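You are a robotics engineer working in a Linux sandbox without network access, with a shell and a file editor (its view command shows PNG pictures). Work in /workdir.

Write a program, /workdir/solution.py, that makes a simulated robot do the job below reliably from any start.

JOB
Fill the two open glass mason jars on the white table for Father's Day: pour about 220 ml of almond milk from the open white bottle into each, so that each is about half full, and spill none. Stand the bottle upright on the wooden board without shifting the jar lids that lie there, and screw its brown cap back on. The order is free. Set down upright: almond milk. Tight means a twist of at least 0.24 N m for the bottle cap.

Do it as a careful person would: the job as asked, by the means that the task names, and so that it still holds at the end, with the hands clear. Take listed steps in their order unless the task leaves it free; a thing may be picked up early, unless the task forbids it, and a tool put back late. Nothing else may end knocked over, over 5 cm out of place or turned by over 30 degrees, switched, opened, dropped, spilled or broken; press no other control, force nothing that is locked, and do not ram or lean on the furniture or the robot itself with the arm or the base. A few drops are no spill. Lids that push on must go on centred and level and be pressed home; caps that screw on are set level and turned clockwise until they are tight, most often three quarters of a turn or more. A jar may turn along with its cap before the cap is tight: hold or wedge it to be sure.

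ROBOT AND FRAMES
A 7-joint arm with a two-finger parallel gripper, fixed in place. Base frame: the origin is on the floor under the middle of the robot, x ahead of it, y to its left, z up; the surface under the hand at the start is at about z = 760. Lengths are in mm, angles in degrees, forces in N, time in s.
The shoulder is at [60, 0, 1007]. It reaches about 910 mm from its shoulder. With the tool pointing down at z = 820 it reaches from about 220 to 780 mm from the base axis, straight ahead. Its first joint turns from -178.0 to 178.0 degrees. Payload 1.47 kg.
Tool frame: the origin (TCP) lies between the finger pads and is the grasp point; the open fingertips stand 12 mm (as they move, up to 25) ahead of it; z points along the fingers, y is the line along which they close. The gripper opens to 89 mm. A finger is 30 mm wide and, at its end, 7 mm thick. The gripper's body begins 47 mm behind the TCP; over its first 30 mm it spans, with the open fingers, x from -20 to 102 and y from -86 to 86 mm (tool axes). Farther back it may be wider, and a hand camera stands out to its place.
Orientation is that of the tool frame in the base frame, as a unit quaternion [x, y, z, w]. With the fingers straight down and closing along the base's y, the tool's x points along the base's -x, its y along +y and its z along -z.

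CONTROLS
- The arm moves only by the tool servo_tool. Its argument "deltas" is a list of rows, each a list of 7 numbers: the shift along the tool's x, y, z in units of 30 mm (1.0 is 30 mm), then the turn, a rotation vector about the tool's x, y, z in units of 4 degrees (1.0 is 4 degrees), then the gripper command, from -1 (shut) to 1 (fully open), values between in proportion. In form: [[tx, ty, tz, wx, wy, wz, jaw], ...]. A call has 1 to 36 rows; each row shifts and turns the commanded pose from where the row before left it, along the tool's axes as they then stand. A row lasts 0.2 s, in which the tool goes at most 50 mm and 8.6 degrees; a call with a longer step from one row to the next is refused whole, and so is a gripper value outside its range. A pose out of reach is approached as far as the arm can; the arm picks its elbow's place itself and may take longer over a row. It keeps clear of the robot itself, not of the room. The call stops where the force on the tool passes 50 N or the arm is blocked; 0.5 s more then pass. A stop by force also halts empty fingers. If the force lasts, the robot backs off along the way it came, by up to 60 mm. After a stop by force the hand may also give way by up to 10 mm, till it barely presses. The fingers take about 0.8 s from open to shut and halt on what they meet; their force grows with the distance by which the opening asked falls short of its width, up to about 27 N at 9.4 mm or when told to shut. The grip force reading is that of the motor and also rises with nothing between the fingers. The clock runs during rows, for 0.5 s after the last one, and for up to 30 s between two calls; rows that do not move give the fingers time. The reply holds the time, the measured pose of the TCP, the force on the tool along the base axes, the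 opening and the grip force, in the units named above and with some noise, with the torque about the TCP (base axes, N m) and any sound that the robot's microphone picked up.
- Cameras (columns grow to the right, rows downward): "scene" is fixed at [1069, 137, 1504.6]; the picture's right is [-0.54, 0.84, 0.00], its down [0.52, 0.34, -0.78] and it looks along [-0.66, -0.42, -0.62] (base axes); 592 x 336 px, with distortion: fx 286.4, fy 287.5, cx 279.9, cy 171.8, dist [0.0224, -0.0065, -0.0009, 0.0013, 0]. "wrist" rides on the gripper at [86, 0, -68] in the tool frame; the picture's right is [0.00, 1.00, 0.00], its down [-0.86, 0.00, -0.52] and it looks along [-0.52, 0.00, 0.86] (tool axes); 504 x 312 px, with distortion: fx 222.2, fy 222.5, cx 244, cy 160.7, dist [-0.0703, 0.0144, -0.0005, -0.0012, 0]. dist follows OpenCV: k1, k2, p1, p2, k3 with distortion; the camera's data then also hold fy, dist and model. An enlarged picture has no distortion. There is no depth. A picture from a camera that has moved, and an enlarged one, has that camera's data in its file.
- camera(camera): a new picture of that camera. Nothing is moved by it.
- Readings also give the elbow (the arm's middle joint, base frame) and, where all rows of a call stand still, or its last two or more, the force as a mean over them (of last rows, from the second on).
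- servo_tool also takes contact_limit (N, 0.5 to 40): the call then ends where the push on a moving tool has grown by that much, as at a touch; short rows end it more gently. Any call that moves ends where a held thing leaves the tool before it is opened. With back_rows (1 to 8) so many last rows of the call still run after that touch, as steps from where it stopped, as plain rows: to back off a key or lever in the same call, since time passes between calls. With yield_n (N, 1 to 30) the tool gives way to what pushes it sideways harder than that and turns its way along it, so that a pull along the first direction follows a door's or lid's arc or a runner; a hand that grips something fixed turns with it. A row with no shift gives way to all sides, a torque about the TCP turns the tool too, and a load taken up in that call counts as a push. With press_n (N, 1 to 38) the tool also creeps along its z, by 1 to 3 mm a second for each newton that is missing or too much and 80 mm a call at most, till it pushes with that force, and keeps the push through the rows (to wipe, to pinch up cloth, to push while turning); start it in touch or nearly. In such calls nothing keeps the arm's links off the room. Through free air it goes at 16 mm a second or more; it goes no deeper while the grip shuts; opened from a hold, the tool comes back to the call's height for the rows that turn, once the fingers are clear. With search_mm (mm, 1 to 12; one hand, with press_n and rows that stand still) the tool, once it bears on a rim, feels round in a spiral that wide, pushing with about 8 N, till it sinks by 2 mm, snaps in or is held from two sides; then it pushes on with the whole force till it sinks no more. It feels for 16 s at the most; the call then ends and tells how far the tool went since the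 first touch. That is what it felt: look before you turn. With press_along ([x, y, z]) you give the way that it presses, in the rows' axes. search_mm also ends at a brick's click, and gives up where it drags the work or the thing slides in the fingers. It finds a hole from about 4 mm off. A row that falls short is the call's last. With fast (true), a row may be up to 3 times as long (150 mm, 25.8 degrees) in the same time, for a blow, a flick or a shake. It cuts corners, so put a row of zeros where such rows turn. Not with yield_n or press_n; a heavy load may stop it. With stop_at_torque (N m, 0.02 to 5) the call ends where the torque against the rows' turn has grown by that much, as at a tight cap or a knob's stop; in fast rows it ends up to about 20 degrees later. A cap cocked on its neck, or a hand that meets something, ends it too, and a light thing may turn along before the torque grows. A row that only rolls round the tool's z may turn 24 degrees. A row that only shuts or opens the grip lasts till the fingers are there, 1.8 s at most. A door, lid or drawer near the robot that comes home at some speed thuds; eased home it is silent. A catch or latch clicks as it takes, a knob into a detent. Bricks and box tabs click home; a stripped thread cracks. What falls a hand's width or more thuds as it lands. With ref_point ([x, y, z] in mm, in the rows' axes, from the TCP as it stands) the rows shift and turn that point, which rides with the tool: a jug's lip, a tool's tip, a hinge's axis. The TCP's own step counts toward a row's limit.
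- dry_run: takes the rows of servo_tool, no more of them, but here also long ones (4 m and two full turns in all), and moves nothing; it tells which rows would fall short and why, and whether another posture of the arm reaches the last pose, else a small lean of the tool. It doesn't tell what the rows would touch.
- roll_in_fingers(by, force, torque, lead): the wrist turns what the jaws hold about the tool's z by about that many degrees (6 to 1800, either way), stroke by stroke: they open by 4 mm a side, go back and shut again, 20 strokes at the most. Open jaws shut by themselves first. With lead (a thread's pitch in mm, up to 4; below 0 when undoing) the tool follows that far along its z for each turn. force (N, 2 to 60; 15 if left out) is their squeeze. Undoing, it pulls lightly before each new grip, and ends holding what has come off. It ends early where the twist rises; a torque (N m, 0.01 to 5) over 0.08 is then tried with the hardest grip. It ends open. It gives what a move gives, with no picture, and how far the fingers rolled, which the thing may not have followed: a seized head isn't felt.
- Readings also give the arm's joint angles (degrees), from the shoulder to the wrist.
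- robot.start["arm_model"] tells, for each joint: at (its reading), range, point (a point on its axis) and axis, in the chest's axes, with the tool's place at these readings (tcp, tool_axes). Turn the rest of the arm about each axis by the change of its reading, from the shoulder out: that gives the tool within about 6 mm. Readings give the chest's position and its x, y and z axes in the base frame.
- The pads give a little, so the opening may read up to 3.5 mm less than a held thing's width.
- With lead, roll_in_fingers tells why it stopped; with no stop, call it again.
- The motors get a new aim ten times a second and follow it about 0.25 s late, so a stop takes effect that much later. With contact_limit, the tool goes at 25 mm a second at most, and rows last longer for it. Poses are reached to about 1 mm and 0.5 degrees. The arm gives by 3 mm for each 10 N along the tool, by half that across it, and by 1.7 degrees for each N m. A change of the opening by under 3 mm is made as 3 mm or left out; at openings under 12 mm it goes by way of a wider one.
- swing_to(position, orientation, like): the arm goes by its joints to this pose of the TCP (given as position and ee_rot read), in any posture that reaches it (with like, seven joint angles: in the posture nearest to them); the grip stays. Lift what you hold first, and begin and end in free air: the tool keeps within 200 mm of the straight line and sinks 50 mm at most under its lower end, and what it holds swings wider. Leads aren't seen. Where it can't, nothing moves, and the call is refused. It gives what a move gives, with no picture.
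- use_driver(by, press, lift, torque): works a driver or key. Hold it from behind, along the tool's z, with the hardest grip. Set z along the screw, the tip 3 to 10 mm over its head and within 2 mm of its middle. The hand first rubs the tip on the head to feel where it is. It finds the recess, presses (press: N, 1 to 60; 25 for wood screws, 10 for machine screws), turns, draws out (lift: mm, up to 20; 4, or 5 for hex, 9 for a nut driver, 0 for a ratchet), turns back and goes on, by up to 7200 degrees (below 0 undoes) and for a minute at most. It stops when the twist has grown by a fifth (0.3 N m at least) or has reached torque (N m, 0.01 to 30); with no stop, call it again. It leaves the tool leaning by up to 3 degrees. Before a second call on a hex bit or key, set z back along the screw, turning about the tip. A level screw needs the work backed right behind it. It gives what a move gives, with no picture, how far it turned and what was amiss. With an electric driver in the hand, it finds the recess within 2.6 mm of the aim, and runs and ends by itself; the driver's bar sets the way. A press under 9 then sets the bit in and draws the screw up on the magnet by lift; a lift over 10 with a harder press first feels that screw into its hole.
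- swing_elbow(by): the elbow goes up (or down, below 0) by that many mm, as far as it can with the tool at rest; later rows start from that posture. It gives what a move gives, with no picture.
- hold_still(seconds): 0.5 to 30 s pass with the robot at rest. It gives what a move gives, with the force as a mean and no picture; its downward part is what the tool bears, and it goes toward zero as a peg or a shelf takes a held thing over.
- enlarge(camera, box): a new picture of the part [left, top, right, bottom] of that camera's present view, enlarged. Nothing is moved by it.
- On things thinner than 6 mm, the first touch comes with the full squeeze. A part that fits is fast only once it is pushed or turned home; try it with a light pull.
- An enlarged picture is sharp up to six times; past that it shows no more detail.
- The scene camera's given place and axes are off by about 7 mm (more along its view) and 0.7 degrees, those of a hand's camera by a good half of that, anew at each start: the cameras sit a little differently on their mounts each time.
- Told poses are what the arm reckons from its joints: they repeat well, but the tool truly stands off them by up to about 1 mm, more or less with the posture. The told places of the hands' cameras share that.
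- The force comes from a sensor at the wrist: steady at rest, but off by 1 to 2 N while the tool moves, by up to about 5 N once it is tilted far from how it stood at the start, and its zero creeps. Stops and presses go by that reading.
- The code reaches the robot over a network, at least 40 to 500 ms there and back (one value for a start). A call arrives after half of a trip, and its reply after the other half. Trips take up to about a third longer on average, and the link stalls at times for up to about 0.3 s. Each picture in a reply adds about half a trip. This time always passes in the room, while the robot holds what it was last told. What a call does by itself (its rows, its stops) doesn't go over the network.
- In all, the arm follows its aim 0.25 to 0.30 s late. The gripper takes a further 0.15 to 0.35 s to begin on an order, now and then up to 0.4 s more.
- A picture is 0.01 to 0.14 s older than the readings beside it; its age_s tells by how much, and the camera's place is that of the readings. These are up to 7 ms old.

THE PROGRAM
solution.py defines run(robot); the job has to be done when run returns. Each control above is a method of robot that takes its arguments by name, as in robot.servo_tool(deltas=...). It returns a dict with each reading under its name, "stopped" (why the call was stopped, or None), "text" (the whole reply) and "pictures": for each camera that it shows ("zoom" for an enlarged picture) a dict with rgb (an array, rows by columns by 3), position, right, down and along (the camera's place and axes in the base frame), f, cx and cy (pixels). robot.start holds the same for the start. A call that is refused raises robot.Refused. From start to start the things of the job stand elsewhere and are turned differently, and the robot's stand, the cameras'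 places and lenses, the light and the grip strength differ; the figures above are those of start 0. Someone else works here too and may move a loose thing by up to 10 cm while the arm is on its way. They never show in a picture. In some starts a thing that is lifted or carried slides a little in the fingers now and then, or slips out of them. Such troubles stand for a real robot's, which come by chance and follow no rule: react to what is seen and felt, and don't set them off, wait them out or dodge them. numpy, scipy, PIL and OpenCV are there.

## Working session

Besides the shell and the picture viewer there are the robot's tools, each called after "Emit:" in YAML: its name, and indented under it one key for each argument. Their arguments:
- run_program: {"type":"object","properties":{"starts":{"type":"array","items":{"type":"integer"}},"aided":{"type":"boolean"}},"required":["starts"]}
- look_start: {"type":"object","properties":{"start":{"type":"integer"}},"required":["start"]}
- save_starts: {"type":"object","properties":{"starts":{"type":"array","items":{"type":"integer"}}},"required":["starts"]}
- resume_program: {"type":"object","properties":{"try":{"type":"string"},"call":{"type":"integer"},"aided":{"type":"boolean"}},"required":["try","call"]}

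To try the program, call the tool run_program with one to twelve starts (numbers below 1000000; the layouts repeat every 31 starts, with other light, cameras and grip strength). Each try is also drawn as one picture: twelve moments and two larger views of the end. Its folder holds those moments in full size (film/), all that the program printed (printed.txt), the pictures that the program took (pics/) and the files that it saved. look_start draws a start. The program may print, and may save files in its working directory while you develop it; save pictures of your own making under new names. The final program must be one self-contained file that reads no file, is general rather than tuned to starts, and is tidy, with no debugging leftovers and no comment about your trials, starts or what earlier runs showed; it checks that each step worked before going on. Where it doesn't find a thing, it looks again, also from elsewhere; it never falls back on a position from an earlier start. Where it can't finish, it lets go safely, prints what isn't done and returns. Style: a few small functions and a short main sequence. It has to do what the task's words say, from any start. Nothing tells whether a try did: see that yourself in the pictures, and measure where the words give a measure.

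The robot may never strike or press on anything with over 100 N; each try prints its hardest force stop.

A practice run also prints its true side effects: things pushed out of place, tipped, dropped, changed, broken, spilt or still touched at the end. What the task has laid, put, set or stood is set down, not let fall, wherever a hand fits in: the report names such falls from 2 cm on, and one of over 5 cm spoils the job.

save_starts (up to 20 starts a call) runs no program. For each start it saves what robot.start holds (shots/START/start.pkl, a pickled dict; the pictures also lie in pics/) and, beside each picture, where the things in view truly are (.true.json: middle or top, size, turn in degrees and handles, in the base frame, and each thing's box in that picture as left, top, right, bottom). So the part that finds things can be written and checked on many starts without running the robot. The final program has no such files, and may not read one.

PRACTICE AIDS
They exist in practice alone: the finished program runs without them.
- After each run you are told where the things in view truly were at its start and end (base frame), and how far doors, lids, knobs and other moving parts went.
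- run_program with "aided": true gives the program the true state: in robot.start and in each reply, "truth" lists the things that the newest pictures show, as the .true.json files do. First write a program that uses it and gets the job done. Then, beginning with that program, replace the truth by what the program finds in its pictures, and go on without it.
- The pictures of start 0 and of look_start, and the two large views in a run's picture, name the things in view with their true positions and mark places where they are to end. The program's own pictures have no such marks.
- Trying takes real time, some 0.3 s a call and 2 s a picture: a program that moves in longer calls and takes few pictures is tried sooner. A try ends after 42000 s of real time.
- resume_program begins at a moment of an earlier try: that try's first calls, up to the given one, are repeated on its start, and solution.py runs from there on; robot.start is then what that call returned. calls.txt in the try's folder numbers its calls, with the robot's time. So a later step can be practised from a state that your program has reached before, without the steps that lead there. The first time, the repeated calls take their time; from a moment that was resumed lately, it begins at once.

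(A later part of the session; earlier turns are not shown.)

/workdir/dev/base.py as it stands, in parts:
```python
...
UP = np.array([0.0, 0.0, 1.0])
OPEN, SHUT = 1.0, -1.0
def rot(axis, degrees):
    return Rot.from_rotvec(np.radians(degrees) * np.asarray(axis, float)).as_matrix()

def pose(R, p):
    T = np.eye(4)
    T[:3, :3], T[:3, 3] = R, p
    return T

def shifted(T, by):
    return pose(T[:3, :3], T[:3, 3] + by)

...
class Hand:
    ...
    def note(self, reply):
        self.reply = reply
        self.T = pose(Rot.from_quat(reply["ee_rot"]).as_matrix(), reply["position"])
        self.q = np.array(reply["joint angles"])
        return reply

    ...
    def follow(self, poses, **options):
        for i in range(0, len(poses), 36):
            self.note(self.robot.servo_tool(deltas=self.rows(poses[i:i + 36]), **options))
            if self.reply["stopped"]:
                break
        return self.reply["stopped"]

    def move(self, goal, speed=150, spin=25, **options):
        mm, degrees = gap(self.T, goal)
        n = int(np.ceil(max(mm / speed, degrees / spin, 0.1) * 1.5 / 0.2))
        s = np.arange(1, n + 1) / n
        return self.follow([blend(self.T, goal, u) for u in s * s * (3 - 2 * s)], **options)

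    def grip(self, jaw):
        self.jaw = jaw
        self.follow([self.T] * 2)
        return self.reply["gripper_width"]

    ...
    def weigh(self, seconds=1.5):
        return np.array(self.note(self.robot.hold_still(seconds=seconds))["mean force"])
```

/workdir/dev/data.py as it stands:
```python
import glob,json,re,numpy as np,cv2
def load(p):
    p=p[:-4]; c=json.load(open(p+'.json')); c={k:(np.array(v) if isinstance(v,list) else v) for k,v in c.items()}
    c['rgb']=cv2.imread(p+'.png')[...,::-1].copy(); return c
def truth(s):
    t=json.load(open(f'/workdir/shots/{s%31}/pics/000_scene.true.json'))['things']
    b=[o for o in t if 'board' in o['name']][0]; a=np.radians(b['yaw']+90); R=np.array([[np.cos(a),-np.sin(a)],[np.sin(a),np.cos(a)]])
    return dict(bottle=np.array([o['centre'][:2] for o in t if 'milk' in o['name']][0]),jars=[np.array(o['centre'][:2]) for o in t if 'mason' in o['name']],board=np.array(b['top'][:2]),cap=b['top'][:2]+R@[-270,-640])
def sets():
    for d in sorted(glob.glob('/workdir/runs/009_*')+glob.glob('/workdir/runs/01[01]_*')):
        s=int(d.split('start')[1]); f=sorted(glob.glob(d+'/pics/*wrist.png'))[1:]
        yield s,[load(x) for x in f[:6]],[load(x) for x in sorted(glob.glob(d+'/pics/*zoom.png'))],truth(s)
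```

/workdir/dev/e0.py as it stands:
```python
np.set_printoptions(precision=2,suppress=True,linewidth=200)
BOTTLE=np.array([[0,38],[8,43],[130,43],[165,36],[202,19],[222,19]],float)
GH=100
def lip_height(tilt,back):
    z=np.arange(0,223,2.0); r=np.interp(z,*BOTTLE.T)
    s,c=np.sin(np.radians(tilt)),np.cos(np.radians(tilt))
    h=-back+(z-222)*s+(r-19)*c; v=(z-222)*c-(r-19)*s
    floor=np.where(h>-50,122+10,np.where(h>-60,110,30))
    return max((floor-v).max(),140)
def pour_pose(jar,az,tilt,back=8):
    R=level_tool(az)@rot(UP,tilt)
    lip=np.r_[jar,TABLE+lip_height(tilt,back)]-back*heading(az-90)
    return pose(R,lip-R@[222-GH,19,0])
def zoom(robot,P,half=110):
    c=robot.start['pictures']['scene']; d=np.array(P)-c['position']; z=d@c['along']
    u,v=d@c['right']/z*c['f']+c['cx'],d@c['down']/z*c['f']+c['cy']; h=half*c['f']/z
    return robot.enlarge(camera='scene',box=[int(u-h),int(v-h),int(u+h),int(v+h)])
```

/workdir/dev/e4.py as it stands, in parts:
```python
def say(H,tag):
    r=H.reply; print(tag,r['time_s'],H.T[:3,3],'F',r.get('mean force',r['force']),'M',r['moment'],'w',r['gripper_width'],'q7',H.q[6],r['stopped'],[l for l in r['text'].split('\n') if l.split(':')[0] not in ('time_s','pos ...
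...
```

View /tmp/a.png

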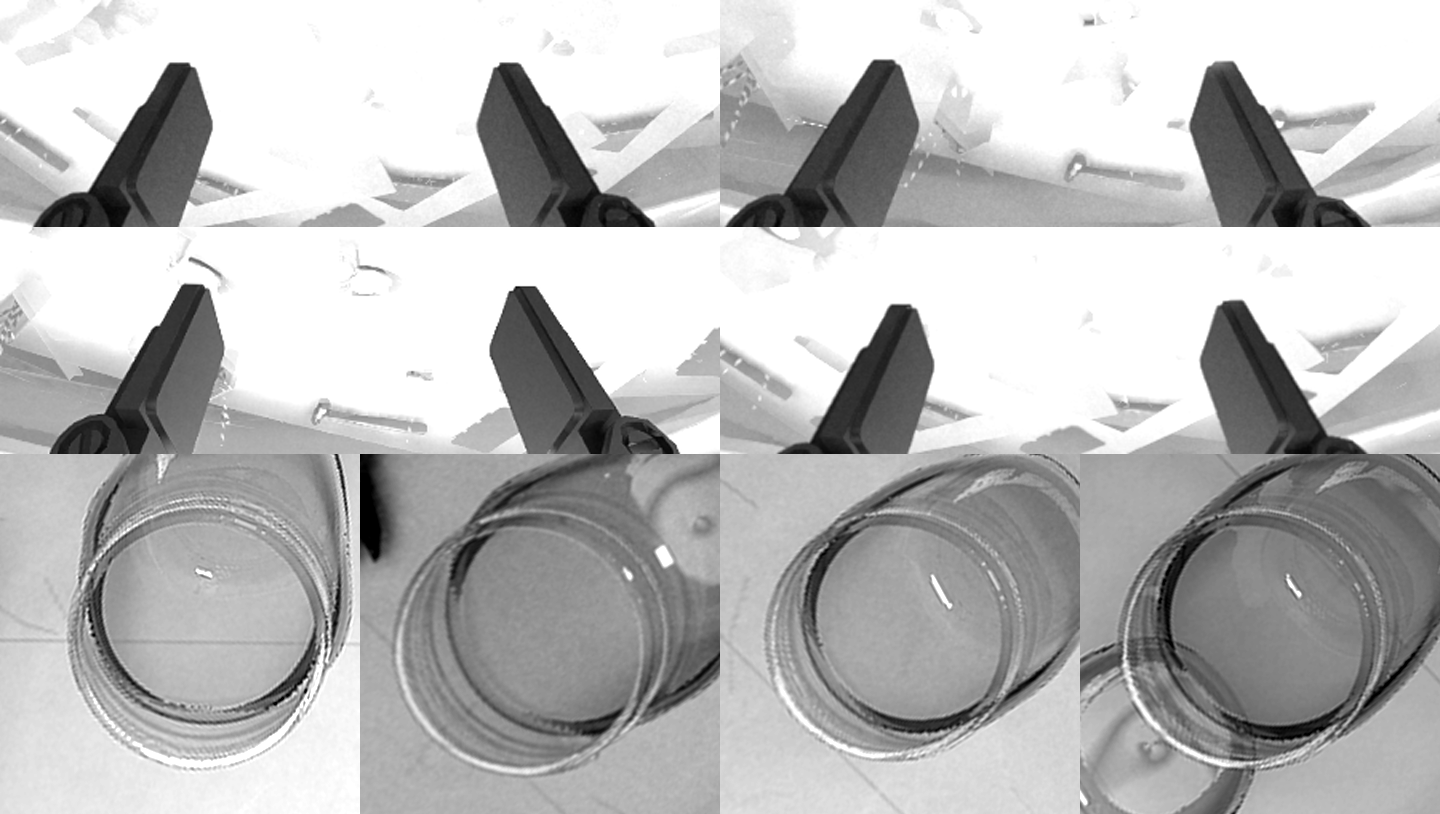

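```bash
cd /workdir/dev; cat > vis.py <<'E'
from scipy.signal import fftconvolve
SHOULDER = np.array([60.0, 0.0])
WRIST_CAMERA = np.array([86.0, 0.0, -68.0])
CAMERA_AXES = np.array([[0, 1, 0], [-0.855, 0, -0.519], [-0.519, 0, 0.855]])
FINGER_OUTLINE = np.array([[8, 44.4, 12], [0, 44.4, 12], [-8, 44.4, 12], [-15, 44.4, 6], [-15, 44.4, 0], [-15, 44.4, -6],
                           [15, 48, 12], [15, 51.4, 7], [15, 51.4, 2]])

class View:
    """A picture with its camera; mount is the camera's offset in its own axes."""

    def __init__(self, picture, mount=np.zeros(3)):
        self.picture = picture
        self.rgb = picture["rgb"].astype(np.float32)
        self.axes = np.array([picture["right"], picture["down"], picture["along"]])
        self.origin = picture["position"] + mount @ self.axes
        self.hidden = np.zeros(self.rgb.shape[:2], np.float32)

    def pixel(self, local):
        c = self.picture
        depth = np.maximum(local[..., 2], 1.0)
        x, y = np.clip(local[..., 0] / depth, -2, 2), np.clip(local[..., 1] / depth, -2, 2)
        k1, k2, p1, p2, k3 = c.get("dist", np.zeros(5))
        r2 = x * x + y * y
        gain = 1 + r2 * (k1 + r2 * (k2 + r2 * k3))
        u = x * gain + 2 * p1 * x * y + p2 * (r2 + 2 * x * x)
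        v = y * gain + 2 * p2 * x * y + p1 * (r2 + 2 * y * y)
        return (c["cx"] + c["f"] * u).astype(np.float32), (c["cy"] + c.get("fy", c["f"]) * v).astype(np.float32)

    def project(self, points):
        return self.pixel((points - self.origin) @ self.axes.T)

    def on_plane(self, image, grid, z):
        u, v = self.project(np.dstack([grid, np.full(grid.shape[:2], z)]))
        seen = cv2.remap(self.hidden, u, v, cv2.INTER_LINEAR, borderValue=1.0) == 0
        return cv2.remap(image, u, v, cv2.INTER_CUBIC, borderMode=cv2.BORDER_REPLICATE), seen

def make_grid(centre, half, step):
    ticks = np.arange(-half, half + step / 2, step)
    return np.dstack(np.meshgrid(centre[0] + ticks, centre[1] + ticks))

def ring_kernel(radius, width, step):
    offsets = make_grid((0, 0), step * np.ceil((radius + 2 * width) / step), step) @ [1, 1j]
    weight = np.exp(-((np.abs(offsets) - radius) / width) ** 2)
    return weight / weight.sum(), np.exp(-2j * np.angle(offsets))

def ring_score(view, grid, z, radius, width):
    step = grid[0, 1, 0] - grid[0, 0, 0]
    gray, seen = view.on_plane(np.log(view.rgb.mean(2) + 20), grid, z)
    gy, gx = np.gradient(cv2.GaussianBlur(gray, (0, 0), 0.7))
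    slope = gx + 1j * gy
    if seen.sum() < 50: return np.zeros(seen.shape), np.zeros(seen.shape)
    noise = 2.5 * np.median(np.abs(slope[seen])) + 1e-4
    field = seen * slope ** 2 / (np.abs(slope) ** 2 + noise ** 2)
    weight, phase = ring_kernel(radius, width, step)
    return fftconvolve(field, weight * phase, "same").real, fftconvolve(seen * 1.0, weight, "same")

def finger_mask(views):
    brightest = np.max([v.rgb.mean(2) for v in views], axis=0)
    fine = cv2.resize(brightest, None, fx=4, fy=4, interpolation=cv2.INTER_CUBIC)
    return fine < 0.58 * np.median(brightest[170:230])

def camera_mount(view, dark, outline=None):
    outline = FINGER_OUTLINE if outline is None else outline
    edge = (ndimage.distance_transform_edt(~dark) - ndimage.distance_transform_edt(dark)) / 4
    local = (np.vstack([outline, outline * [1, -1, 1]]) - WRIST_CAMERA) @ CAMERA_AXES.T
    def misfit(mount):
        u, v = view.pixel(local - mount)
        return ndimage.map_coordinates(edge, [4.0 * v + 1.5, 4.0 * u + 1.5], order=1, mode="nearest")
    guesses = np.array(np.meshgrid(*[np.arange(-8, 9, 2.0)] * 3)).reshape(3, -1).T
    guess = min(guesses, key=lambda m: np.minimum(np.abs(misfit(m)), 4).sum())
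    fit = least_squares(lambda m: misfit(m - 20), guess + 20, loss="soft_l1", f_scale=0.5, diff_step=0.005)
    return fit.x - 20, fit.fun

def peak(score, grid):
    i, j = np.unravel_index(np.argmax(score), score.shape)
    near = np.maximum(score - 0.8 * score[i, j], 0) * (np.linalg.norm(grid - grid[i, j], axis=2) < 5 * (grid[0, 1, 0] - grid[0, 0, 0]))
    return (grid * near[..., None]).sum((0, 1)) / near.sum(), score[i, j]
E
cat > t2.py <<'E'
from data import *
from base import *
exec(open('vis.py').read())
np.set_printoptions(precision=2,suppress=True,linewidth=200)
S=list(sets()); M=[];Rs=[];E={'cap':[], 'jar':[], 'bottle':[]}
for s,sv,zs,t in S:
    V=[View(p) for p in sv]; m,r=camera_mount(V[0],finger_mask(V)); M.append(m); Rs.append(r)
    out=f'{s} {m} rms {r.std():.2f} '
    for p in zs:
        best=None
        for n,c,z,R in [('cap',t['cap'],777,22.3),('bottle',t['bottle'],982,18.5)]+[('jar',j,882,31) for j in t['jars']]:
            u,v=View(p).project(np.r_[c,z]); d=np.hypot(u-252,v-156)
            if best is None or d<best[0]: best=(d,n,c,z,R)
        d,n,c,z,R=best; g=make_grid(c,R+22,.4); e=[]
        for mm in (np.zeros(3),m):
            v=View(p,mm); sc,_=ring_score(v,g,z,R,1.0); xy,top=peak(sc,g); a=v.axes[0,:2]/np.linalg.norm(v.axes[0,:2]); e+=[(xy-c)@[a[1],-a[0]],(xy-c)@a]
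        E[n].append(e+[top])
    print(out)
print(np.mean(M,0),np.std(M,0)); print(np.mean(Rs,0)); print(np.std(Rs,0))
for n in E: e=np.array(E[n]); print(n,len(e),e.mean(0),e.std(0),np.abs(e).max(0),e[:,4].min())
E
python3 t2.py
```

```text
0 [-0.5  -3.17  2.76] rms 0.42 
1 [ 2.74 -1.78  5.45] rms 1.27 
2 [-4.85 -1.46  3.14] rms 0.60 
10 [-1.55 -6.59  3.71] rms 0.75 
11 [-1.76 -1.44 -7.81] rms 0.48 
12 [ 0.32 -4.81 -0.29] rms 0.75 
13 [-1.17 -1.63 -4.44] rms 0.41 
14 [-1.15  0.62 -0.97] rms 0.43 
3 [-3.    0.89 -2.56] rms 0.40 
4 [0.92 1.29 7.25] rms 1.08 
5 [1.14 1.22 5.66] rms 0.50 
6 [ 0.39 -0.88  0.62] rms 0.44 
7 [1.97 1.03 3.17] rms 0.53 
8 [-2.31  4.05 -1.42] rms 0.94 
9 [ 3.96 -2.29 -1.51] rms 0.58 
15 [-0.89 -0.76  0.3 ] rms 0.44 
17 [3.21 1.91 2.08] rms 0.37 
18 [-2.92  0.34  1.84] rms 0.44 
19 [-3.68 -0.84  4.56] rms 0.39 
22 [ 3.03 -2.19  6.88] rms 0.52 
23 [ 0.27 -0.03  7.23] rms 1.45 
24 [-1.53  2.62 -2.45] rms 0.52 
25 [-3.89 -2.53  0.43] rms 0.84 
26 [-2.38  2.49  1.03] rms 1.18 
27 [ 0.49 -2.23 -7.41] rms 0.71 
30 [-1.25  2.32  0.02] rms 0.45 
[-0.55 -0.53  1.05] [2.28 2.38 3.97]
[-0.17 -0.14 -0.13  0.04  0.14  0.11  1.    0.   -0.11 -0.32 -0.32 -0.3   0.03 -0.62 -1.05  0.65 -0.33 -0.36]
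[0.36 0.32 0.31 0.33 0.33 0.37 0.61 0.16 0.18 0.42 0.38 0.35 0.4  1.58 1.24 0.62 0.27 0.3 ]
cap 24 [-0.18 -0.43 -0.63 -1.14  0.57] [2.89 2.48 1.56 1.42 0.04] [6.47 5.1  3.35 3.74 0.63] 0.4920799164504738
jar 52 [-1.73 -1.18 -2.93 -1.85  0.6 ] [3.76 2.41 1.83 1.11 0.07] [13.46  5.19 11.85  3.97  0.72] 0.4058234307881294
bottle 19 [-1.62 -0.87 -2.51 -1.43  0.72] [2.89 2.38 1.65 0.87 0.06] [6.87 5.51 5.09 3.67 0.82] 0.596366108216513
```

```bash
cd /workdir/dev; cat > t3.py <<'E'
from data import *
from base import *
exec(open('vis.py').read())
np.set_printoptions(precision=0,suppress=True,linewidth=220)
S=list(sets()); acc=[]
ZS=np.arange(886,850,-2.); RS=np.arange(26,38,1.)
for s,sv,zs,t in S[:14]:
    V=[View(p) for p in sv]; m,r=camera_mount(V[0],finger_mask(V))
    for p in zs:
        for c in t['jars']:
            v=View(p,m); u,w=v.project(np.r_[c,882])
            if np.hypot(u-252,w-156)>50: continue
            g=make_grid(c,50,.4); xy,_=peak(ring_score(v,g,882,31,1.)[0],g)
            if np.linalg.norm(xy-c)>6: continue
            g=make_grid(xy,42,.4); n=len(g)//2
            acc.append([[ring_score(v,g,z,R,.7)[0][n,n] for R in RS] for z in ZS])
print(len(acc)); print('   ',RS)
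for z,row in zip(ZS,np.mean(acc,0)): print(int(z),row*100)
E
python3 t3.py
```

```text
27
    [26. 27. 28. 29. 30. 31. 32. 33. 34. 35. 36. 37.]
886 [22. 26. 40. 53. 49. 47. 39. 27. 19. 16. 13. 11.]
884 [23. 27. 39. 47. 52. 56. 51. 34. 21. 15. 12. 10.]
882 [27. 33. 41. 39. 49. 59. 57. 45. 28. 16. 11. 10.]
880 [30. 41. 41. 39. 46. 53. 58. 52. 38. 22. 13.  9.]
878 [35. 43. 42. 42. 46. 48. 52. 52. 42. 31. 19. 11.]
876 [41. 41. 44. 46. 47. 46. 48. 45. 42. 36. 28. 18.]
874 [41. 44. 44. 48. 49. 46. 44. 40. 38. 36. 31. 25.]
872 [42. 46. 48. 48. 49. 47. 41. 36. 35. 34. 32. 28.]
870 [41. 48. 49. 50. 47. 45. 40. 36. 34. 33. 30. 29.]
868 [39. 49. 51. 48. 48. 43. 39. 35. 35. 32. 30. 27.]
866 [31. 47. 52. 48. 44. 44. 37. 35. 35. 34. 30. 27.]
864 [25. 37. 50. 49. 43. 41. 40. 34. 33. 34. 33. 29.]
862 [22. 28. 39. 47. 42. 39. 39. 38. 32. 32. 35. 33.]
860 [20. 23. 29. 38. 43. 39. 37. 36. 36. 33. 33. 34.]
858 [19. 19. 21. 29. 38. 40. 35. 33. 36. 38. 35. 32.]
856 [18. 16. 17. 23. 30. 35. 34. 32. 34. 38. 40. 36.]
854 [15. 15. 15. 18. 24. 28. 30. 32. 33. 36. 39. 41.]
852 [14. 14. 14. 16. 19. 22. 24. 29. 34. 35. 37. 41.]
```

```bash
cd /workdir/dev; cat >> vis.py <<'E'

JAR_RINGS = [(882, 31.3), (882, 31.3), (866, 28.3), (855, 36.5)]

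def brownness(view):
    gray = view.rgb.mean(2)
    white = np.median(view.rgb[gray > np.percentile(gray, 80)], axis=0)
    r, g, b = np.moveaxis((view.rgb + 4) / white, 2, 0)
    return (np.clip((np.log(r / b) - 0.35) / 0.35, 0, 1) * (r > g) * (g > b * 0.9)).astype(np.float32)

def rings_score(views, grid, rings, width):
    parts = np.array([ring_score(v, grid, z, r, width) for v in views for z, r in rings])
    return parts[:, 0].sum(0) / np.maximum(parts[:, 1].sum(0), len(rings) * min(len(views), 2.5))

def brown_spot(views, grid, z, inner, outer):
    step = grid[0, 1, 0] - grid[0, 0, 0]
    maps = np.array([np.prod(p, 0) for p in [v.on_plane(brownness(v), grid, z) for v in views]])
    seen = np.sum([v.on_plane(v.hidden, grid, z)[1] for v in views], 0)
    brown = maps.sum(0) / np.maximum(seen, 1)
    inside, around = (fftconvolve(brown, ring_kernel(*ring, step)[0], "same") for ring in (inner, outer))
    return inside - 2 * around
E
cat > t4.py <<'E'
from data import *
from base import *
import time
exec(open('vis.py').read())
np.set_printoptions(precision=2,suppress=True,linewidth=220)
S=list(sets()); g=make_grid((250,-80),800,2.5)
r=np.linalg.norm(g-SHOULDER,axis=2); reach=(r>200)&(r<860)
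def rep(sc,cs):
    sc=np.where(reach,sc,-1); o=''; rest=sc.copy()
    for c in cs:
        d=np.linalg.norm(g-c,axis=2); k=np.argmax(np.where(d<40,sc,-1)); o+=f'{sc.flat[k]:.2f}({d.flat[k]:.0f}) '; rest[d<60]=-1
    k=np.argmax(rest); return o+f'/ {rest.flat[k]:.2f}@{g.reshape(-1,2)[k].astype(int)}'
for s,sv,zs,t in S:
    t0=time.time()
    V=[View(p) for p in sv]; dark=finger_mask(V); m,_=camera_mount(V[0],dark); V=[View(p,m) for p in sv]
    for v in V: v.hidden=cv2.dilate(dark[::4,::4].astype('f4'),np.ones((5,5)))
    j=rings_score(V,g,JAR_RINGS,2.0); b=rings_score(V,g,[(982,18.5)],2.0); b2=brown_spot(V,g,785,(36,10),(80,10)); c=brown_spot(V,g,772,(0,14),(42,7))
    print(s,'J',rep(j,t['jars']),' B',rep(b,[t['bottle']]),'B2',rep(b2,[t['bottle']]),' C',rep(c,[t['cap']]),f'{time.time()-t0:.1f}')
E
python3 t4.py
```

```text
0 J 0.23(1) 0.31(2) / 0.18@[ 575 -337]  B 0.63(4) / 0.30@[645 110] B2 0.23(6) / 0.31@[ 540 -270]  C 0.91(6) / 0.52@[ 152 -562] 2.2
1 J 0.30(4) 0.43(2) / 0.27@[600 167]  B 0.75(1) / 0.43@[432 242] B2 0.14(6) / 0.42@[520 190]  C 0.90(0) / 0.56@[722 155] 2.1
2 J 0.29(6) 0.40(5) / 0.27@[595 200]  B 0.54(7) / 0.33@[487 207] B2 0.28(7) / 0.40@[620 142]  C 0.78(6) / 0.71@[ 585 -440] 2.2
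10 J 0.20(6) 0.30(10) / 0.22@[ 575 -307]  B 0.14(13) / 0.32@[  87 -360] B2 0.20(6) / 0.30@[ 530 -265]  C 0.91(4) / 0.61@[  87 -755] 2.2
11 J 0.32(3) 0.35(3) / 0.21@[ 610 -282]  B 0.26(5) / 0.32@[ 515 -170] B2 0.12(1) / 0.32@[ 572 -235]  C 0.90(2) / 0.61@[  95 -707] 2.1
12 J 0.34(5) 0.23(10) / 0.26@[ 182 -592]  B 0.60(6) / 0.37@[ 527 -127] B2 0.20(7) / 0.26@[ 570 -235]  C 0.90(3) / 0.51@[ 690 -407] 2.2
13 J 0.30(13) 0.41(9) / 0.21@[ 597 -227]  B 0.65(8) / 0.31@[ 190 -330] B2 0.19(10) / 0.28@[ 562 -305]  C 0.92(7) / 0.60@[ 157 -652] 2.2
14 J 0.30(6) 0.48(5) / 0.32@[595 167]  B 0.81(3) / 0.41@[432 240] B2 0.16(6) / 0.40@[515 190]  C 0.90(2) / 0.58@[717 157] 2.1
3 J 0.31(4) 0.49(4) / 0.32@[597 170]  B 0.68(2) / 0.39@[432 240] B2 0.15(4) / 0.38@[517 192]  C 0.91(2) / 0.58@[722 162] 2.2
4 J 0.38(4) 0.49(3) / 0.31@[597 210]  B 0.75(1) / 0.40@[435 272] B2 0.12(6) / 0.40@[520 242]  C 0.90(0) / 0.59@[722 207] 2.1
5 J 0.38(4) 0.31(2) / 0.31@[597 170]  B 0.74(2) / 0.42@[432 242] B2 0.18(5) / 0.41@[517 192]  C 0.90(0) / 0.57@[722 160] 2.2
6 J 0.41(2) 0.45(5) / 0.20@[ 605 -282]  B 0.29(9) / 0.30@[ 157 -325] B2 0.30(7) / 0.32@[ 567 -232]  C 0.92(4) / 0.53@[ 132 -717] 2.1
7 J 0.23(9) 0.40(8) / 0.23@[ 575 -310]  B 0.40(7) / 0.35@[ 500 -100] B2 0.20(6) / 0.37@[ 532 -267]  C 0.90(4) / 0.45@[ 117 -577] 2.1
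8 J 0.36(5) 0.48(5) / 0.33@[595 207]  B 0.68(4) / 0.41@[432 270] B2 0.16(6) / 0.39@[515 240]  C 0.91(4) / 0.55@[717 210] 2.1
9 J 0.45(7) 0.35(10) / 0.18@[ 567 -325]  B 0.28(6) / 0.33@[  92 -362] B2 0.30(11) / 0.30@[ 410 -575]  C 0.93(7) / 0.69@[  67 -637] 2.3
15 J 0.29(3) 0.37(3) / 0.18@[ 572 -315]  B 0.30(7) / 0.30@[ 502 -147] B2 0.25(6) / 0.38@[ 537 -270]  C 0.92(4) / 0.59@[ 112 -597] 2.2
17 J 0.21(10) 0.39(3) / 0.21@[  85 -617]  B 0.32(4) / 0.34@[  72 -387] B2 0.18(6) / 0.41@[ 502 -305]  C 0.91(1) / 0.65@[  42 -677] 2.2
18 J 0.31(6) 0.33(4) / 0.22@[ 532 -245]  B 0.40(8) / 0.34@[  67 -385] B2 0.26(6) / 0.37@[ 495 -305]  C 0.92(4) / 0.68@[  55 -685] 2.1
19 J 0.22(7) 0.43(4) / 0.21@[ 602 -362]  B 0.30(5) / 0.34@[ 522 -120] B2 0.23(6) / 0.38@[ 572 -305]  C 0.91(4) / 0.72@[ 100 -700] 2.2
22 J 0.33(3) 0.27(3) / 0.18@[ 572 -405]  B 0.32(5) / 0.31@[  92 -405] B2 0.32(5) / 0.31@[ -50 -832]  C 0.93(1) / 0.71@[  72 -720] 2.2
23 J 0.43(3) 0.38(5) / 0.28@[512 207]  B 0.66(9) / 0.39@[430 210] B2 0.18(7) / 0.42@[515 137]  C 0.87(5) / 0.51@[717 105] 2.1
24 J 0.18(11) 0.17(8) / 0.25@[ 572 -390]  B 0.23(10) / 0.32@[  90 -405] B2 0.29(8) / 0.35@[ 535 -335]  C 0.90(7) / 0.71@[ 112 -747] 2.1
25 J 0.39(5) 0.40(4) / 0.31@[507 200]  B 0.66(8) / 0.35@[430 210] B2 0.06(10) / 0.43@[515 137]  C 0.87(5) / 0.52@[715 105] 2.2
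26 J 0.35(5) 0.29(5) / 0.27@[515 202]  B 0.67(4) / 0.37@[435 210] B2 0.14(4) / 0.41@[520 137]  C 0.86(2) / 0.55@[722 102] 2.1
27 J 0.39(1) 0.44(2) / 0.30@[597 167]  B 0.79(4) / 0.37@[430 242] B2 0.25(7) / 0.41@[515 190]  C 0.88(2) / 0.56@[717 157] 2.1
30 J 0.39(3) 0.39(4) / 0.21@[ 572 -332]  B 0.30(5) / 0.32@[  87 -367] B2 0.13(9) / 0.29@[ 410 -580]  C 0.92(1) / 0.67@[  42 -730] 2.0
```

```bash
cd /workdir/dev; python3 - <<'E'
s=open('vis.py').read()
a=s.index('def ring_kernel'); b=s.index('def finger_mask'); c=s.index('JAR_RINGS')
new='''def ring_kernel(radius, width, step):
    offsets = make_grid((0, 0), step * np.ceil((radius + 2 * width) / step), step) @ [1, 1j]
    weight = np.exp(-((np.abs(offsets) - radius) / width) ** 2)
    return weight / weight.sum(), np.angle(offsets)

def merged(views, grid, z, measure):
    total, weights = 0, 1e-9
    for view in views:
        value, seen = measure(view)
        weight = seen * ((view.origin[2] - z) ** 2 / ((view.origin[2] - z) ** 2 + ((grid - view.origin[:2]) ** 2).sum(2))) ** 2
        total, weights = total + weight * value, weights + weight
    return total / weights

def edge_field(views, grid, z):
    def measure(view):
        gray, seen = view.on_plane(np.log(view.rgb.mean(2) + 20), grid, z)
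        gy, gx = np.gradient(cv2.GaussianBlur(gray, (0, 0), 0.6))
        slope = gx + 1j * gy
        noise = NK * np.median(np.abs(slope[seen])) if seen.any() else 0
        return slope ** 2 / (np.abs(slope) ** 2 + noise ** 2 + 1e-9), seen
    return merged(views, grid, z, measure)

NK=2.5
def ring_score(views, grid, rings, width):
    sectors = 0
    for z, radius in rings:
        field = edge_field(views, grid, z)
        weight, angle = ring_kernel(radius, width, grid[0, 1, 0] - grid[0, 0, 0])
        parts = [weight * np.maximum(np.cos(angle - k * np.pi / 4) - 0.7, 0) for k in range(8)]
        sectors = sectors + np.array([fftconvolve(field, w / w.sum() * np.exp(-2j * angle), "same").real for w in parts])
    return np.sort(sectors, axis=0)[:5].mean(0) / len(rings)

'''
tail='''JAR_RINGS = [(882, 31.3), (882, 31.3), (866, 28.3), (855, 36.5)]

def brownness(view):
    gray = view.rgb.mean(2)
    white = np.median(view.rgb[gray > np.percentile(gray, 80)], axis=0)
    r, g, b = np.moveaxis((view.rgb + 4) / white, 2, 0)
    return (np.clip((np.log(r / b) - 0.35) / 0.35, 0, 1) * (r > g) * (g > b * 0.9)).astype(np.float32)

def brown_map(views, grid, z):
    return merged(views, grid, z, lambda v: v.on_plane(brownness(v), grid, z))

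def cap_score(views, grid):
    brown = brown_map(views, grid, 772)
    inside, around = (fftconvolve(brown, ring_kernel(*ring, grid[0, 1, 0] - grid[0, 0, 0])[0], "same") for ring in ((0,14), (42,7)))
    return inside - 2 * around

def band_score(views, grid):
    def measure(view):
        toward = view.origin[:2] - grid
        toward /= np.linalg.norm(toward, axis=2, keepdims=True) + 1e-6
        aside = toward[..., ::-1] * [1, -1]
        brown = brownness(view)
        band = [view.on_plane(brown, grid + 43 * (np.cos(a) * toward + np.sin(a) * aside), 785) for a in np.radians([-50, -25, 0, 25, 50])]
        plain = [view.on_plane(brown, grid + offset, z)[0] for offset, z in ((70 * toward, 760), (70 * aside, 785), (-70 * aside, 785), (43 * toward, 880))]
        return np.mean([b[0] for b in band], 0) - np.max(plain, 0), band[2][1]
    return merged(views, grid, 785, measure)
'''
open('vis.py','w').write(s[:a]+new+s[b:c]+tail)
s=open('t4.py').read()
i=s.index('    j=rings_score')
s=s[:i]+'''    j=ring_score(V,g,JAR_RINGS,2.5); b=ring_score(V,g,[(982,18.5)],2.5); b2=band_score(V,g); c=cap_score(V,g)
    print(s,'J',rep(j,t['jars']),' B',rep(b,[t['bottle']]),'B2',rep(b2,[t['bottle']]),'sum',rep(b+b2/2,[t['bottle']]),' C',rep(c,[t['cap']]).split('@')[0],f'{time.time()-t0:.1f}')
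'''
open('t4.py','w').write(s)
E
python3 t4.py
```

```text
0 J 0.19(1) 0.28(2) / 0.20@[ 577 -330]  B 0.53(3) / 0.36@[  92 -365] B2 0.93(6) / 0.52@[  90 -467] sum 0.84(1) / 0.36@[  92 -365]  C 0.90(3) / 0.51 3.6
1 J 0.26(4) 0.33(2) / 0.25@[600 167]  B 0.63(1) / 0.44@[390 482] B2 0.61(6) / 0.54@[757 165] sum 0.80(1) / 0.44@[390 482]  C 0.90(2) / 0.56 3.6
2 J 0.27(6) 0.37(5) / 0.23@[595 200]  B 0.55(7) / 0.30@[ 325 -270] B2 1.02(3) / 0.45@[857 125] sum 0.96(4) / 0.35@[247 210]  C 0.79(5) / 0.71 3.8
10 J 0.16(6) 0.24(10) / 0.23@[ 567 -330]  B 0.12(11) / 0.43@[  87 -360] B2 0.63(4) / 0.59@[ 417 -590] sum 0.33(8) / 0.43@[  87 -360]  C 0.90(4) / 0.61 3.7
11 J 0.27(3) 0.32(3) / 0.27@[217 250]  B 0.46(5) / 0.39@[ 107 -345] B2 0.29(35) / 0.57@[ 445 -562] sum 0.46(4) / 0.39@[ 107 -345]  C 0.90(2) / 0.58 3.3
12 J 0.29(5) 0.19(5) / 0.28@[215 255]  B 0.50(5) / 0.42@[ 110 -345] B2 0.68(6) / 0.54@[ 122 -437] sum 0.74(2) / 0.42@[ 110 -345]  C 0.90(3) / 0.54 3.5
13 J 0.25(12) 0.37(9) / 0.23@[215 237]  B 0.54(10) / 0.40@[ 107 -382] B2 0.64(9) / 0.52@[  87 -487] sum 0.76(8) / 0.40@[ 110 -382]  C 0.91(7) / 0.60 3.5
14 J 0.27(6) 0.44(5) / 0.31@[595 167]  B 0.73(3) / 0.41@[432 240] B2 0.61(2) / 0.58@[752 167] sum 1.00(3) / 0.41@[387 482]  C 0.90(2) / 0.58 3.6
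3 J 0.28(2) 0.40(4) / 0.31@[597 170]  B 0.53(4) / 0.47@[387 482] B2 0.58(3) / 0.58@[755 167] sum 0.67(2) / 0.47@[387 482]  C 0.91(2) / 0.58 3.6
4 J 0.32(4) 0.39(2) / 0.29@[600 210]  B 0.64(1) / 0.44@[392 512] B2 0.58(3) / 0.46@[720 -92] sum 0.85(1) / 0.45@[ 275 -217]  C 0.90(0) / 0.59 3.6
5 J 0.34(2) 0.28(2) / 0.29@[597 170]  B 0.61(2) / 0.41@[387 485] B2 0.79(4) / 0.55@[755 170] sum 0.86(2) / 0.41@[387 485]  C 0.90(0) / 0.57 3.6
6 J 0.35(2) 0.40(5) / 0.22@[215 250]  B 0.44(9) / 0.41@[ 110 -345] B2 1.01(5) / 0.60@[ 100 -430] sum 0.83(7) / 0.41@[ 110 -345]  C 0.92(4) / 0.52 3.4
7 J 0.15(9) 0.36(8) / 0.23@[ 570 -330]  B 0.56(9) / 0.43@[  90 -365] B2 0.80(4) / 0.52@[ 407 -592] sum 0.73(5) / 0.43@[  90 -365]  C 0.90(4) / 0.44 3.3
8 J 0.31(5) 0.41(5) / 0.29@[595 207]  B 0.55(4) / 0.45@[390 510] B2 0.52(4) / 0.44@[ 715 -102] sum 0.81(4) / 0.47@[ 272 -215]  C 0.91(4) / 0.56 3.4
9 J 0.36(4) 0.29(7) / 0.19@[ 570 -327]  B 0.58(6) / 0.44@[  92 -362] B2 0.90(2) / 0.58@[  65 -462] sum 1.01(6) / 0.44@[  92 -362]  C 0.92(7) / 0.67 3.4
15 J 0.25(3) 0.30(3) / 0.21@[ 570 -330]  B 0.39(5) / 0.37@[  90 -365] B2 0.95(1) / 0.55@[ 405 -595] sum 0.77(1) / 0.37@[  90 -365]  C 0.91(1) / 0.58 3.3
17 J 0.16(10) 0.33(3) / 0.19@[ 542 -360]  B 0.71(4) / 0.52@[  72 -387] B2 0.65(16) / 0.52@[  50 -502] sum 0.98(1) / 0.52@[  72 -387]  C 0.91(1) / 0.64 3.2
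18 J 0.25(6) 0.32(4) / 0.20@[ 532 -245]  B 0.72(6) / 0.49@[  67 -385] B2 0.82(6) / 0.63@[ 370 -627] sum 1.05(8) / 0.49@[  67 -385]  C 0.92(4) / 0.66 3.5
19 J 0.15(4) 0.40(4) / 0.25@[ 600 -365]  B 0.64(5) / 0.43@[ 107 -385] B2 0.78(2) / 0.53@[ 127 -502] sum 1.01(5) / 0.40@[ 110 -385]  C 0.90(4) / 0.70 3.6
22 J 0.26(4) 0.25(1) / 0.19@[ 570 -395]  B 0.69(5) / 0.42@[  92 -405] B2 0.92(2) / 0.53@[ 407 -665] sum 1.09(3) / 0.40@[  92 -405]  C 0.92(1) / 0.70 3.4
23 J 0.35(9) 0.34(5) / 0.25@[602 115]  B 0.58(9) / 0.41@[390 450] B2 0.57(3) / 0.48@[750 107] sum 0.76(4) / 0.34@[ 272 -272]  C 0.86(5) / 0.52 3.5
24 J 0.06(31) 0.12(10) / 0.29@[ 567 -397]  B 0.43(12) / 0.42@[  90 -405] B2 0.88(3) / 0.50@[  92 -530] sum 0.73(8) / 0.42@[  90 -405]  C 0.90(6) / 0.71 3.7
25 J 0.35(3) 0.34(4) / 0.28@[600 115]  B 0.63(8) / 0.38@[387 450] B2 0.40(2) / 0.51@[ 660 -180] sum 0.69(8) / 0.38@[ 695 -240]  C 0.87(5) / 0.53 3.4
26 J 0.31(4) 0.23(3) / 0.25@[515 202]  B 0.57(4) / 0.42@[395 692] B2 0.57(6) / 0.53@[757 107] sum 0.84(4) / 0.42@[395 692]  C 0.86(2) / 0.56 3.4
27 J 0.35(1) 0.37(2) / 0.30@[595 167]  B 0.72(4) / 0.43@[387 485] B2 0.93(2) / 0.55@[750 167] sum 1.15(1) / 0.43@[387 485]  C 0.88(2) / 0.57 3.5
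30 J 0.35(3) 0.33(4) / 0.24@[ 572 -330]  B 0.64(5) / 0.44@[  87 -367] B2 0.43(28) / 0.53@[  82 -470] sum 0.73(3) / 0.44@[  87 -367]  C 0.92(1) / 0.67 3.1
```

```bash
cd /workdir/dev; tail -1 ../runs/008_start0/calls.txt; sed -n '1,2p' e4.py > e5.py; cat >> e5.py <<'E'
def yaws(robot):
    t=robot.camera(camera='scene')['truth']; return [(o['centre'],o['yaw']) for o in t if 'milk' in o['name'] or o['name']=='bottle cap']
def run(robot):
    H=Hand(robot); H.jaw=SHUT
    robot.start['pictures']=robot.camera(camera='scene')['pictures']
    H.move(shifted(H.T,UP*5),speed=10); H.weigh(); say(H,'up')
    H.grip(2*56/89-1); say(H,'open')
    T=H.T.copy()
    H.follow([T@pose(rot(UP,-20*(i+1)),[0,0,0]) for i in range(15)]); say(H,'back')
    H.grip(SHUT); say(H,'shut'); print(yaws(robot))
    for i in range(26):
        rows=[[0,0,0,0,0,0,-1]]*(10 if i==0 else 0)+[[0,0,0,0,0,0.75,-1]]*4+[[0,0,0,0,0,0,-1]]*2
        H.note(robot.servo_tool(deltas=rows,press_n=25,stop_at_torque=0.4)); r=H.reply; print(H.T[2,3],r['force'][2],r['moment'][2],H.q[6],r['stopped'],yaws(robot) if i%3==0 or r['moment'][2]>.1 else '')
        if H.reply['stopped']: say(H,'stop'); break
E
cat base.py e0.py e5.py > ../solution.py
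```

```text
124 235.8 s camera
```

Emit:
resume_program:
  try: "008_start0"
  call: 124
  aided: true

```text
start 0: the program ran to its end; ended at 257 s after 14 calls; force stops 1, the hardest at 50 N; side effects: milk tipped; spilled 100 ml or g; something was spilt; picture: runs/012_start0/film.png
truly, at the start (base frame, mm): original almond milk bottle middle [154.0, -590.0, 871.0], turned 49.0 degrees; mason jar middle [334.0, -551.0, 821.0], turned -38.0 degrees; mason jar middle [483.0, -440.0, 821.0], turned -173.0 degrees; backing board top [728.0, -177.0, 793.0], turned -135.0 degrees; bottle cap middle [85.0, -438.0, 768.0], turned -135.0 degrees
truly, at the end (base frame, mm): original almond milk bottle middle [30.0, -470.0, 802.0], turned 56.0 degrees; mason jar middle [334.0, -551.0, 821.0], turned -38.0 degrees; mason jar middle [483.0, -440.0, 821.0], turned -173.0 degrees; backing board top [728.0, -177.0, 793.0], turned -135.0 degrees; bottle cap middle [202.0, -576.0, 768.0], turned 31.0 degrees; centre punch middle [332.0, -682.0, 765.0], turned -60.0 degrees; clippers handle middle [433.0, -575.0, 765.0], turned to 20.0 degrees (shut 0.0, open 20.0); wire clippers middle [451.0, -608.0, 765.0], turned 25.0 degrees; kitchen scale middle [272.0, -859.0, 769.0], turned -135.0 degrees; paper straw middle [549.0, -727.0, 858.0], turned 159.0 degrees; paper straw middle [573.0, -705.0, 859.0], turned 65.0 degrees
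truly, parts that move: clippers handle turns from 0 (shut) to 20 (open) degrees: 20 at the start, 20 to 20 on the way, 20 at the end; drill chuck turns from 0 (shut) to 360 (open) degrees: -0 at the start, -0 to -0 on the way, -0 at the end
up 239.3 [ 149.5 -559.9  923.8] F [-0.49, -0.06, -0.27] M [0.04, -0.06, 0.01] w 44.4 q7 135.2 None []
open 240.9 [ 149.5 -559.9  923.8] F [-0.47, -0.06, -0.29] M [0.01, -0.08, 0.0] w 55.5 q7 135.2 None ['heard: thud']
back 244.5 [ 150.  -559.9  923.8] F [-0.8, 0.2, -0.1] M [-0.01, -0.12, -0.01] w 55.5 q7 -151.3 None []
shut 246.3 [ 149.5 -560.1  924.3] F [-0.63, -0.01, -0.23] M [0.03, -0.11, -0.01] w 0.0 q7 -151.2 None []
[([31.0, -486.0, 803.0], 58.0), ([202.0, -576.0, 768.0], 31.0)]
843.9 -0.5 0.0 -140.6 None [([31.0, -486.0, 803.0], 58.0), ([202.0, -576.0, 768.0], 31.0)]
810.3 3.7 -0.01 -129.5 None 
809.5 24.8 0.07 -118.3 None 
808.6 25.2 -0.04 -107.0 None [([35.0, -483.0, 806.0], 56.0), ([202.0, -576.0, 768.0], 31.0)]
800.4 14.4 -0.45 -99.2 stopped in row 5: the force on the tool passed its limit at 50 N (the readings are from after the stop); the commanded pose is now the measured one 
stop 257.2 [ 152.6 -561.8  800.4] F [4.2, 2.6, 14.4] M [0.73, 0.18, -0.45] w 0.0 q7 -99.2 stopped in row 5: the force on the tool passed its limit at 50 N (the readings are from after the stop); the commanded pose is now the measured one ['stops so far: 1, the hardest at 50 N', 'stopped in row 5: the force on the tool passed its limit at 50 N (the readings are from after the stop); the commanded pose is now the measured one']
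```

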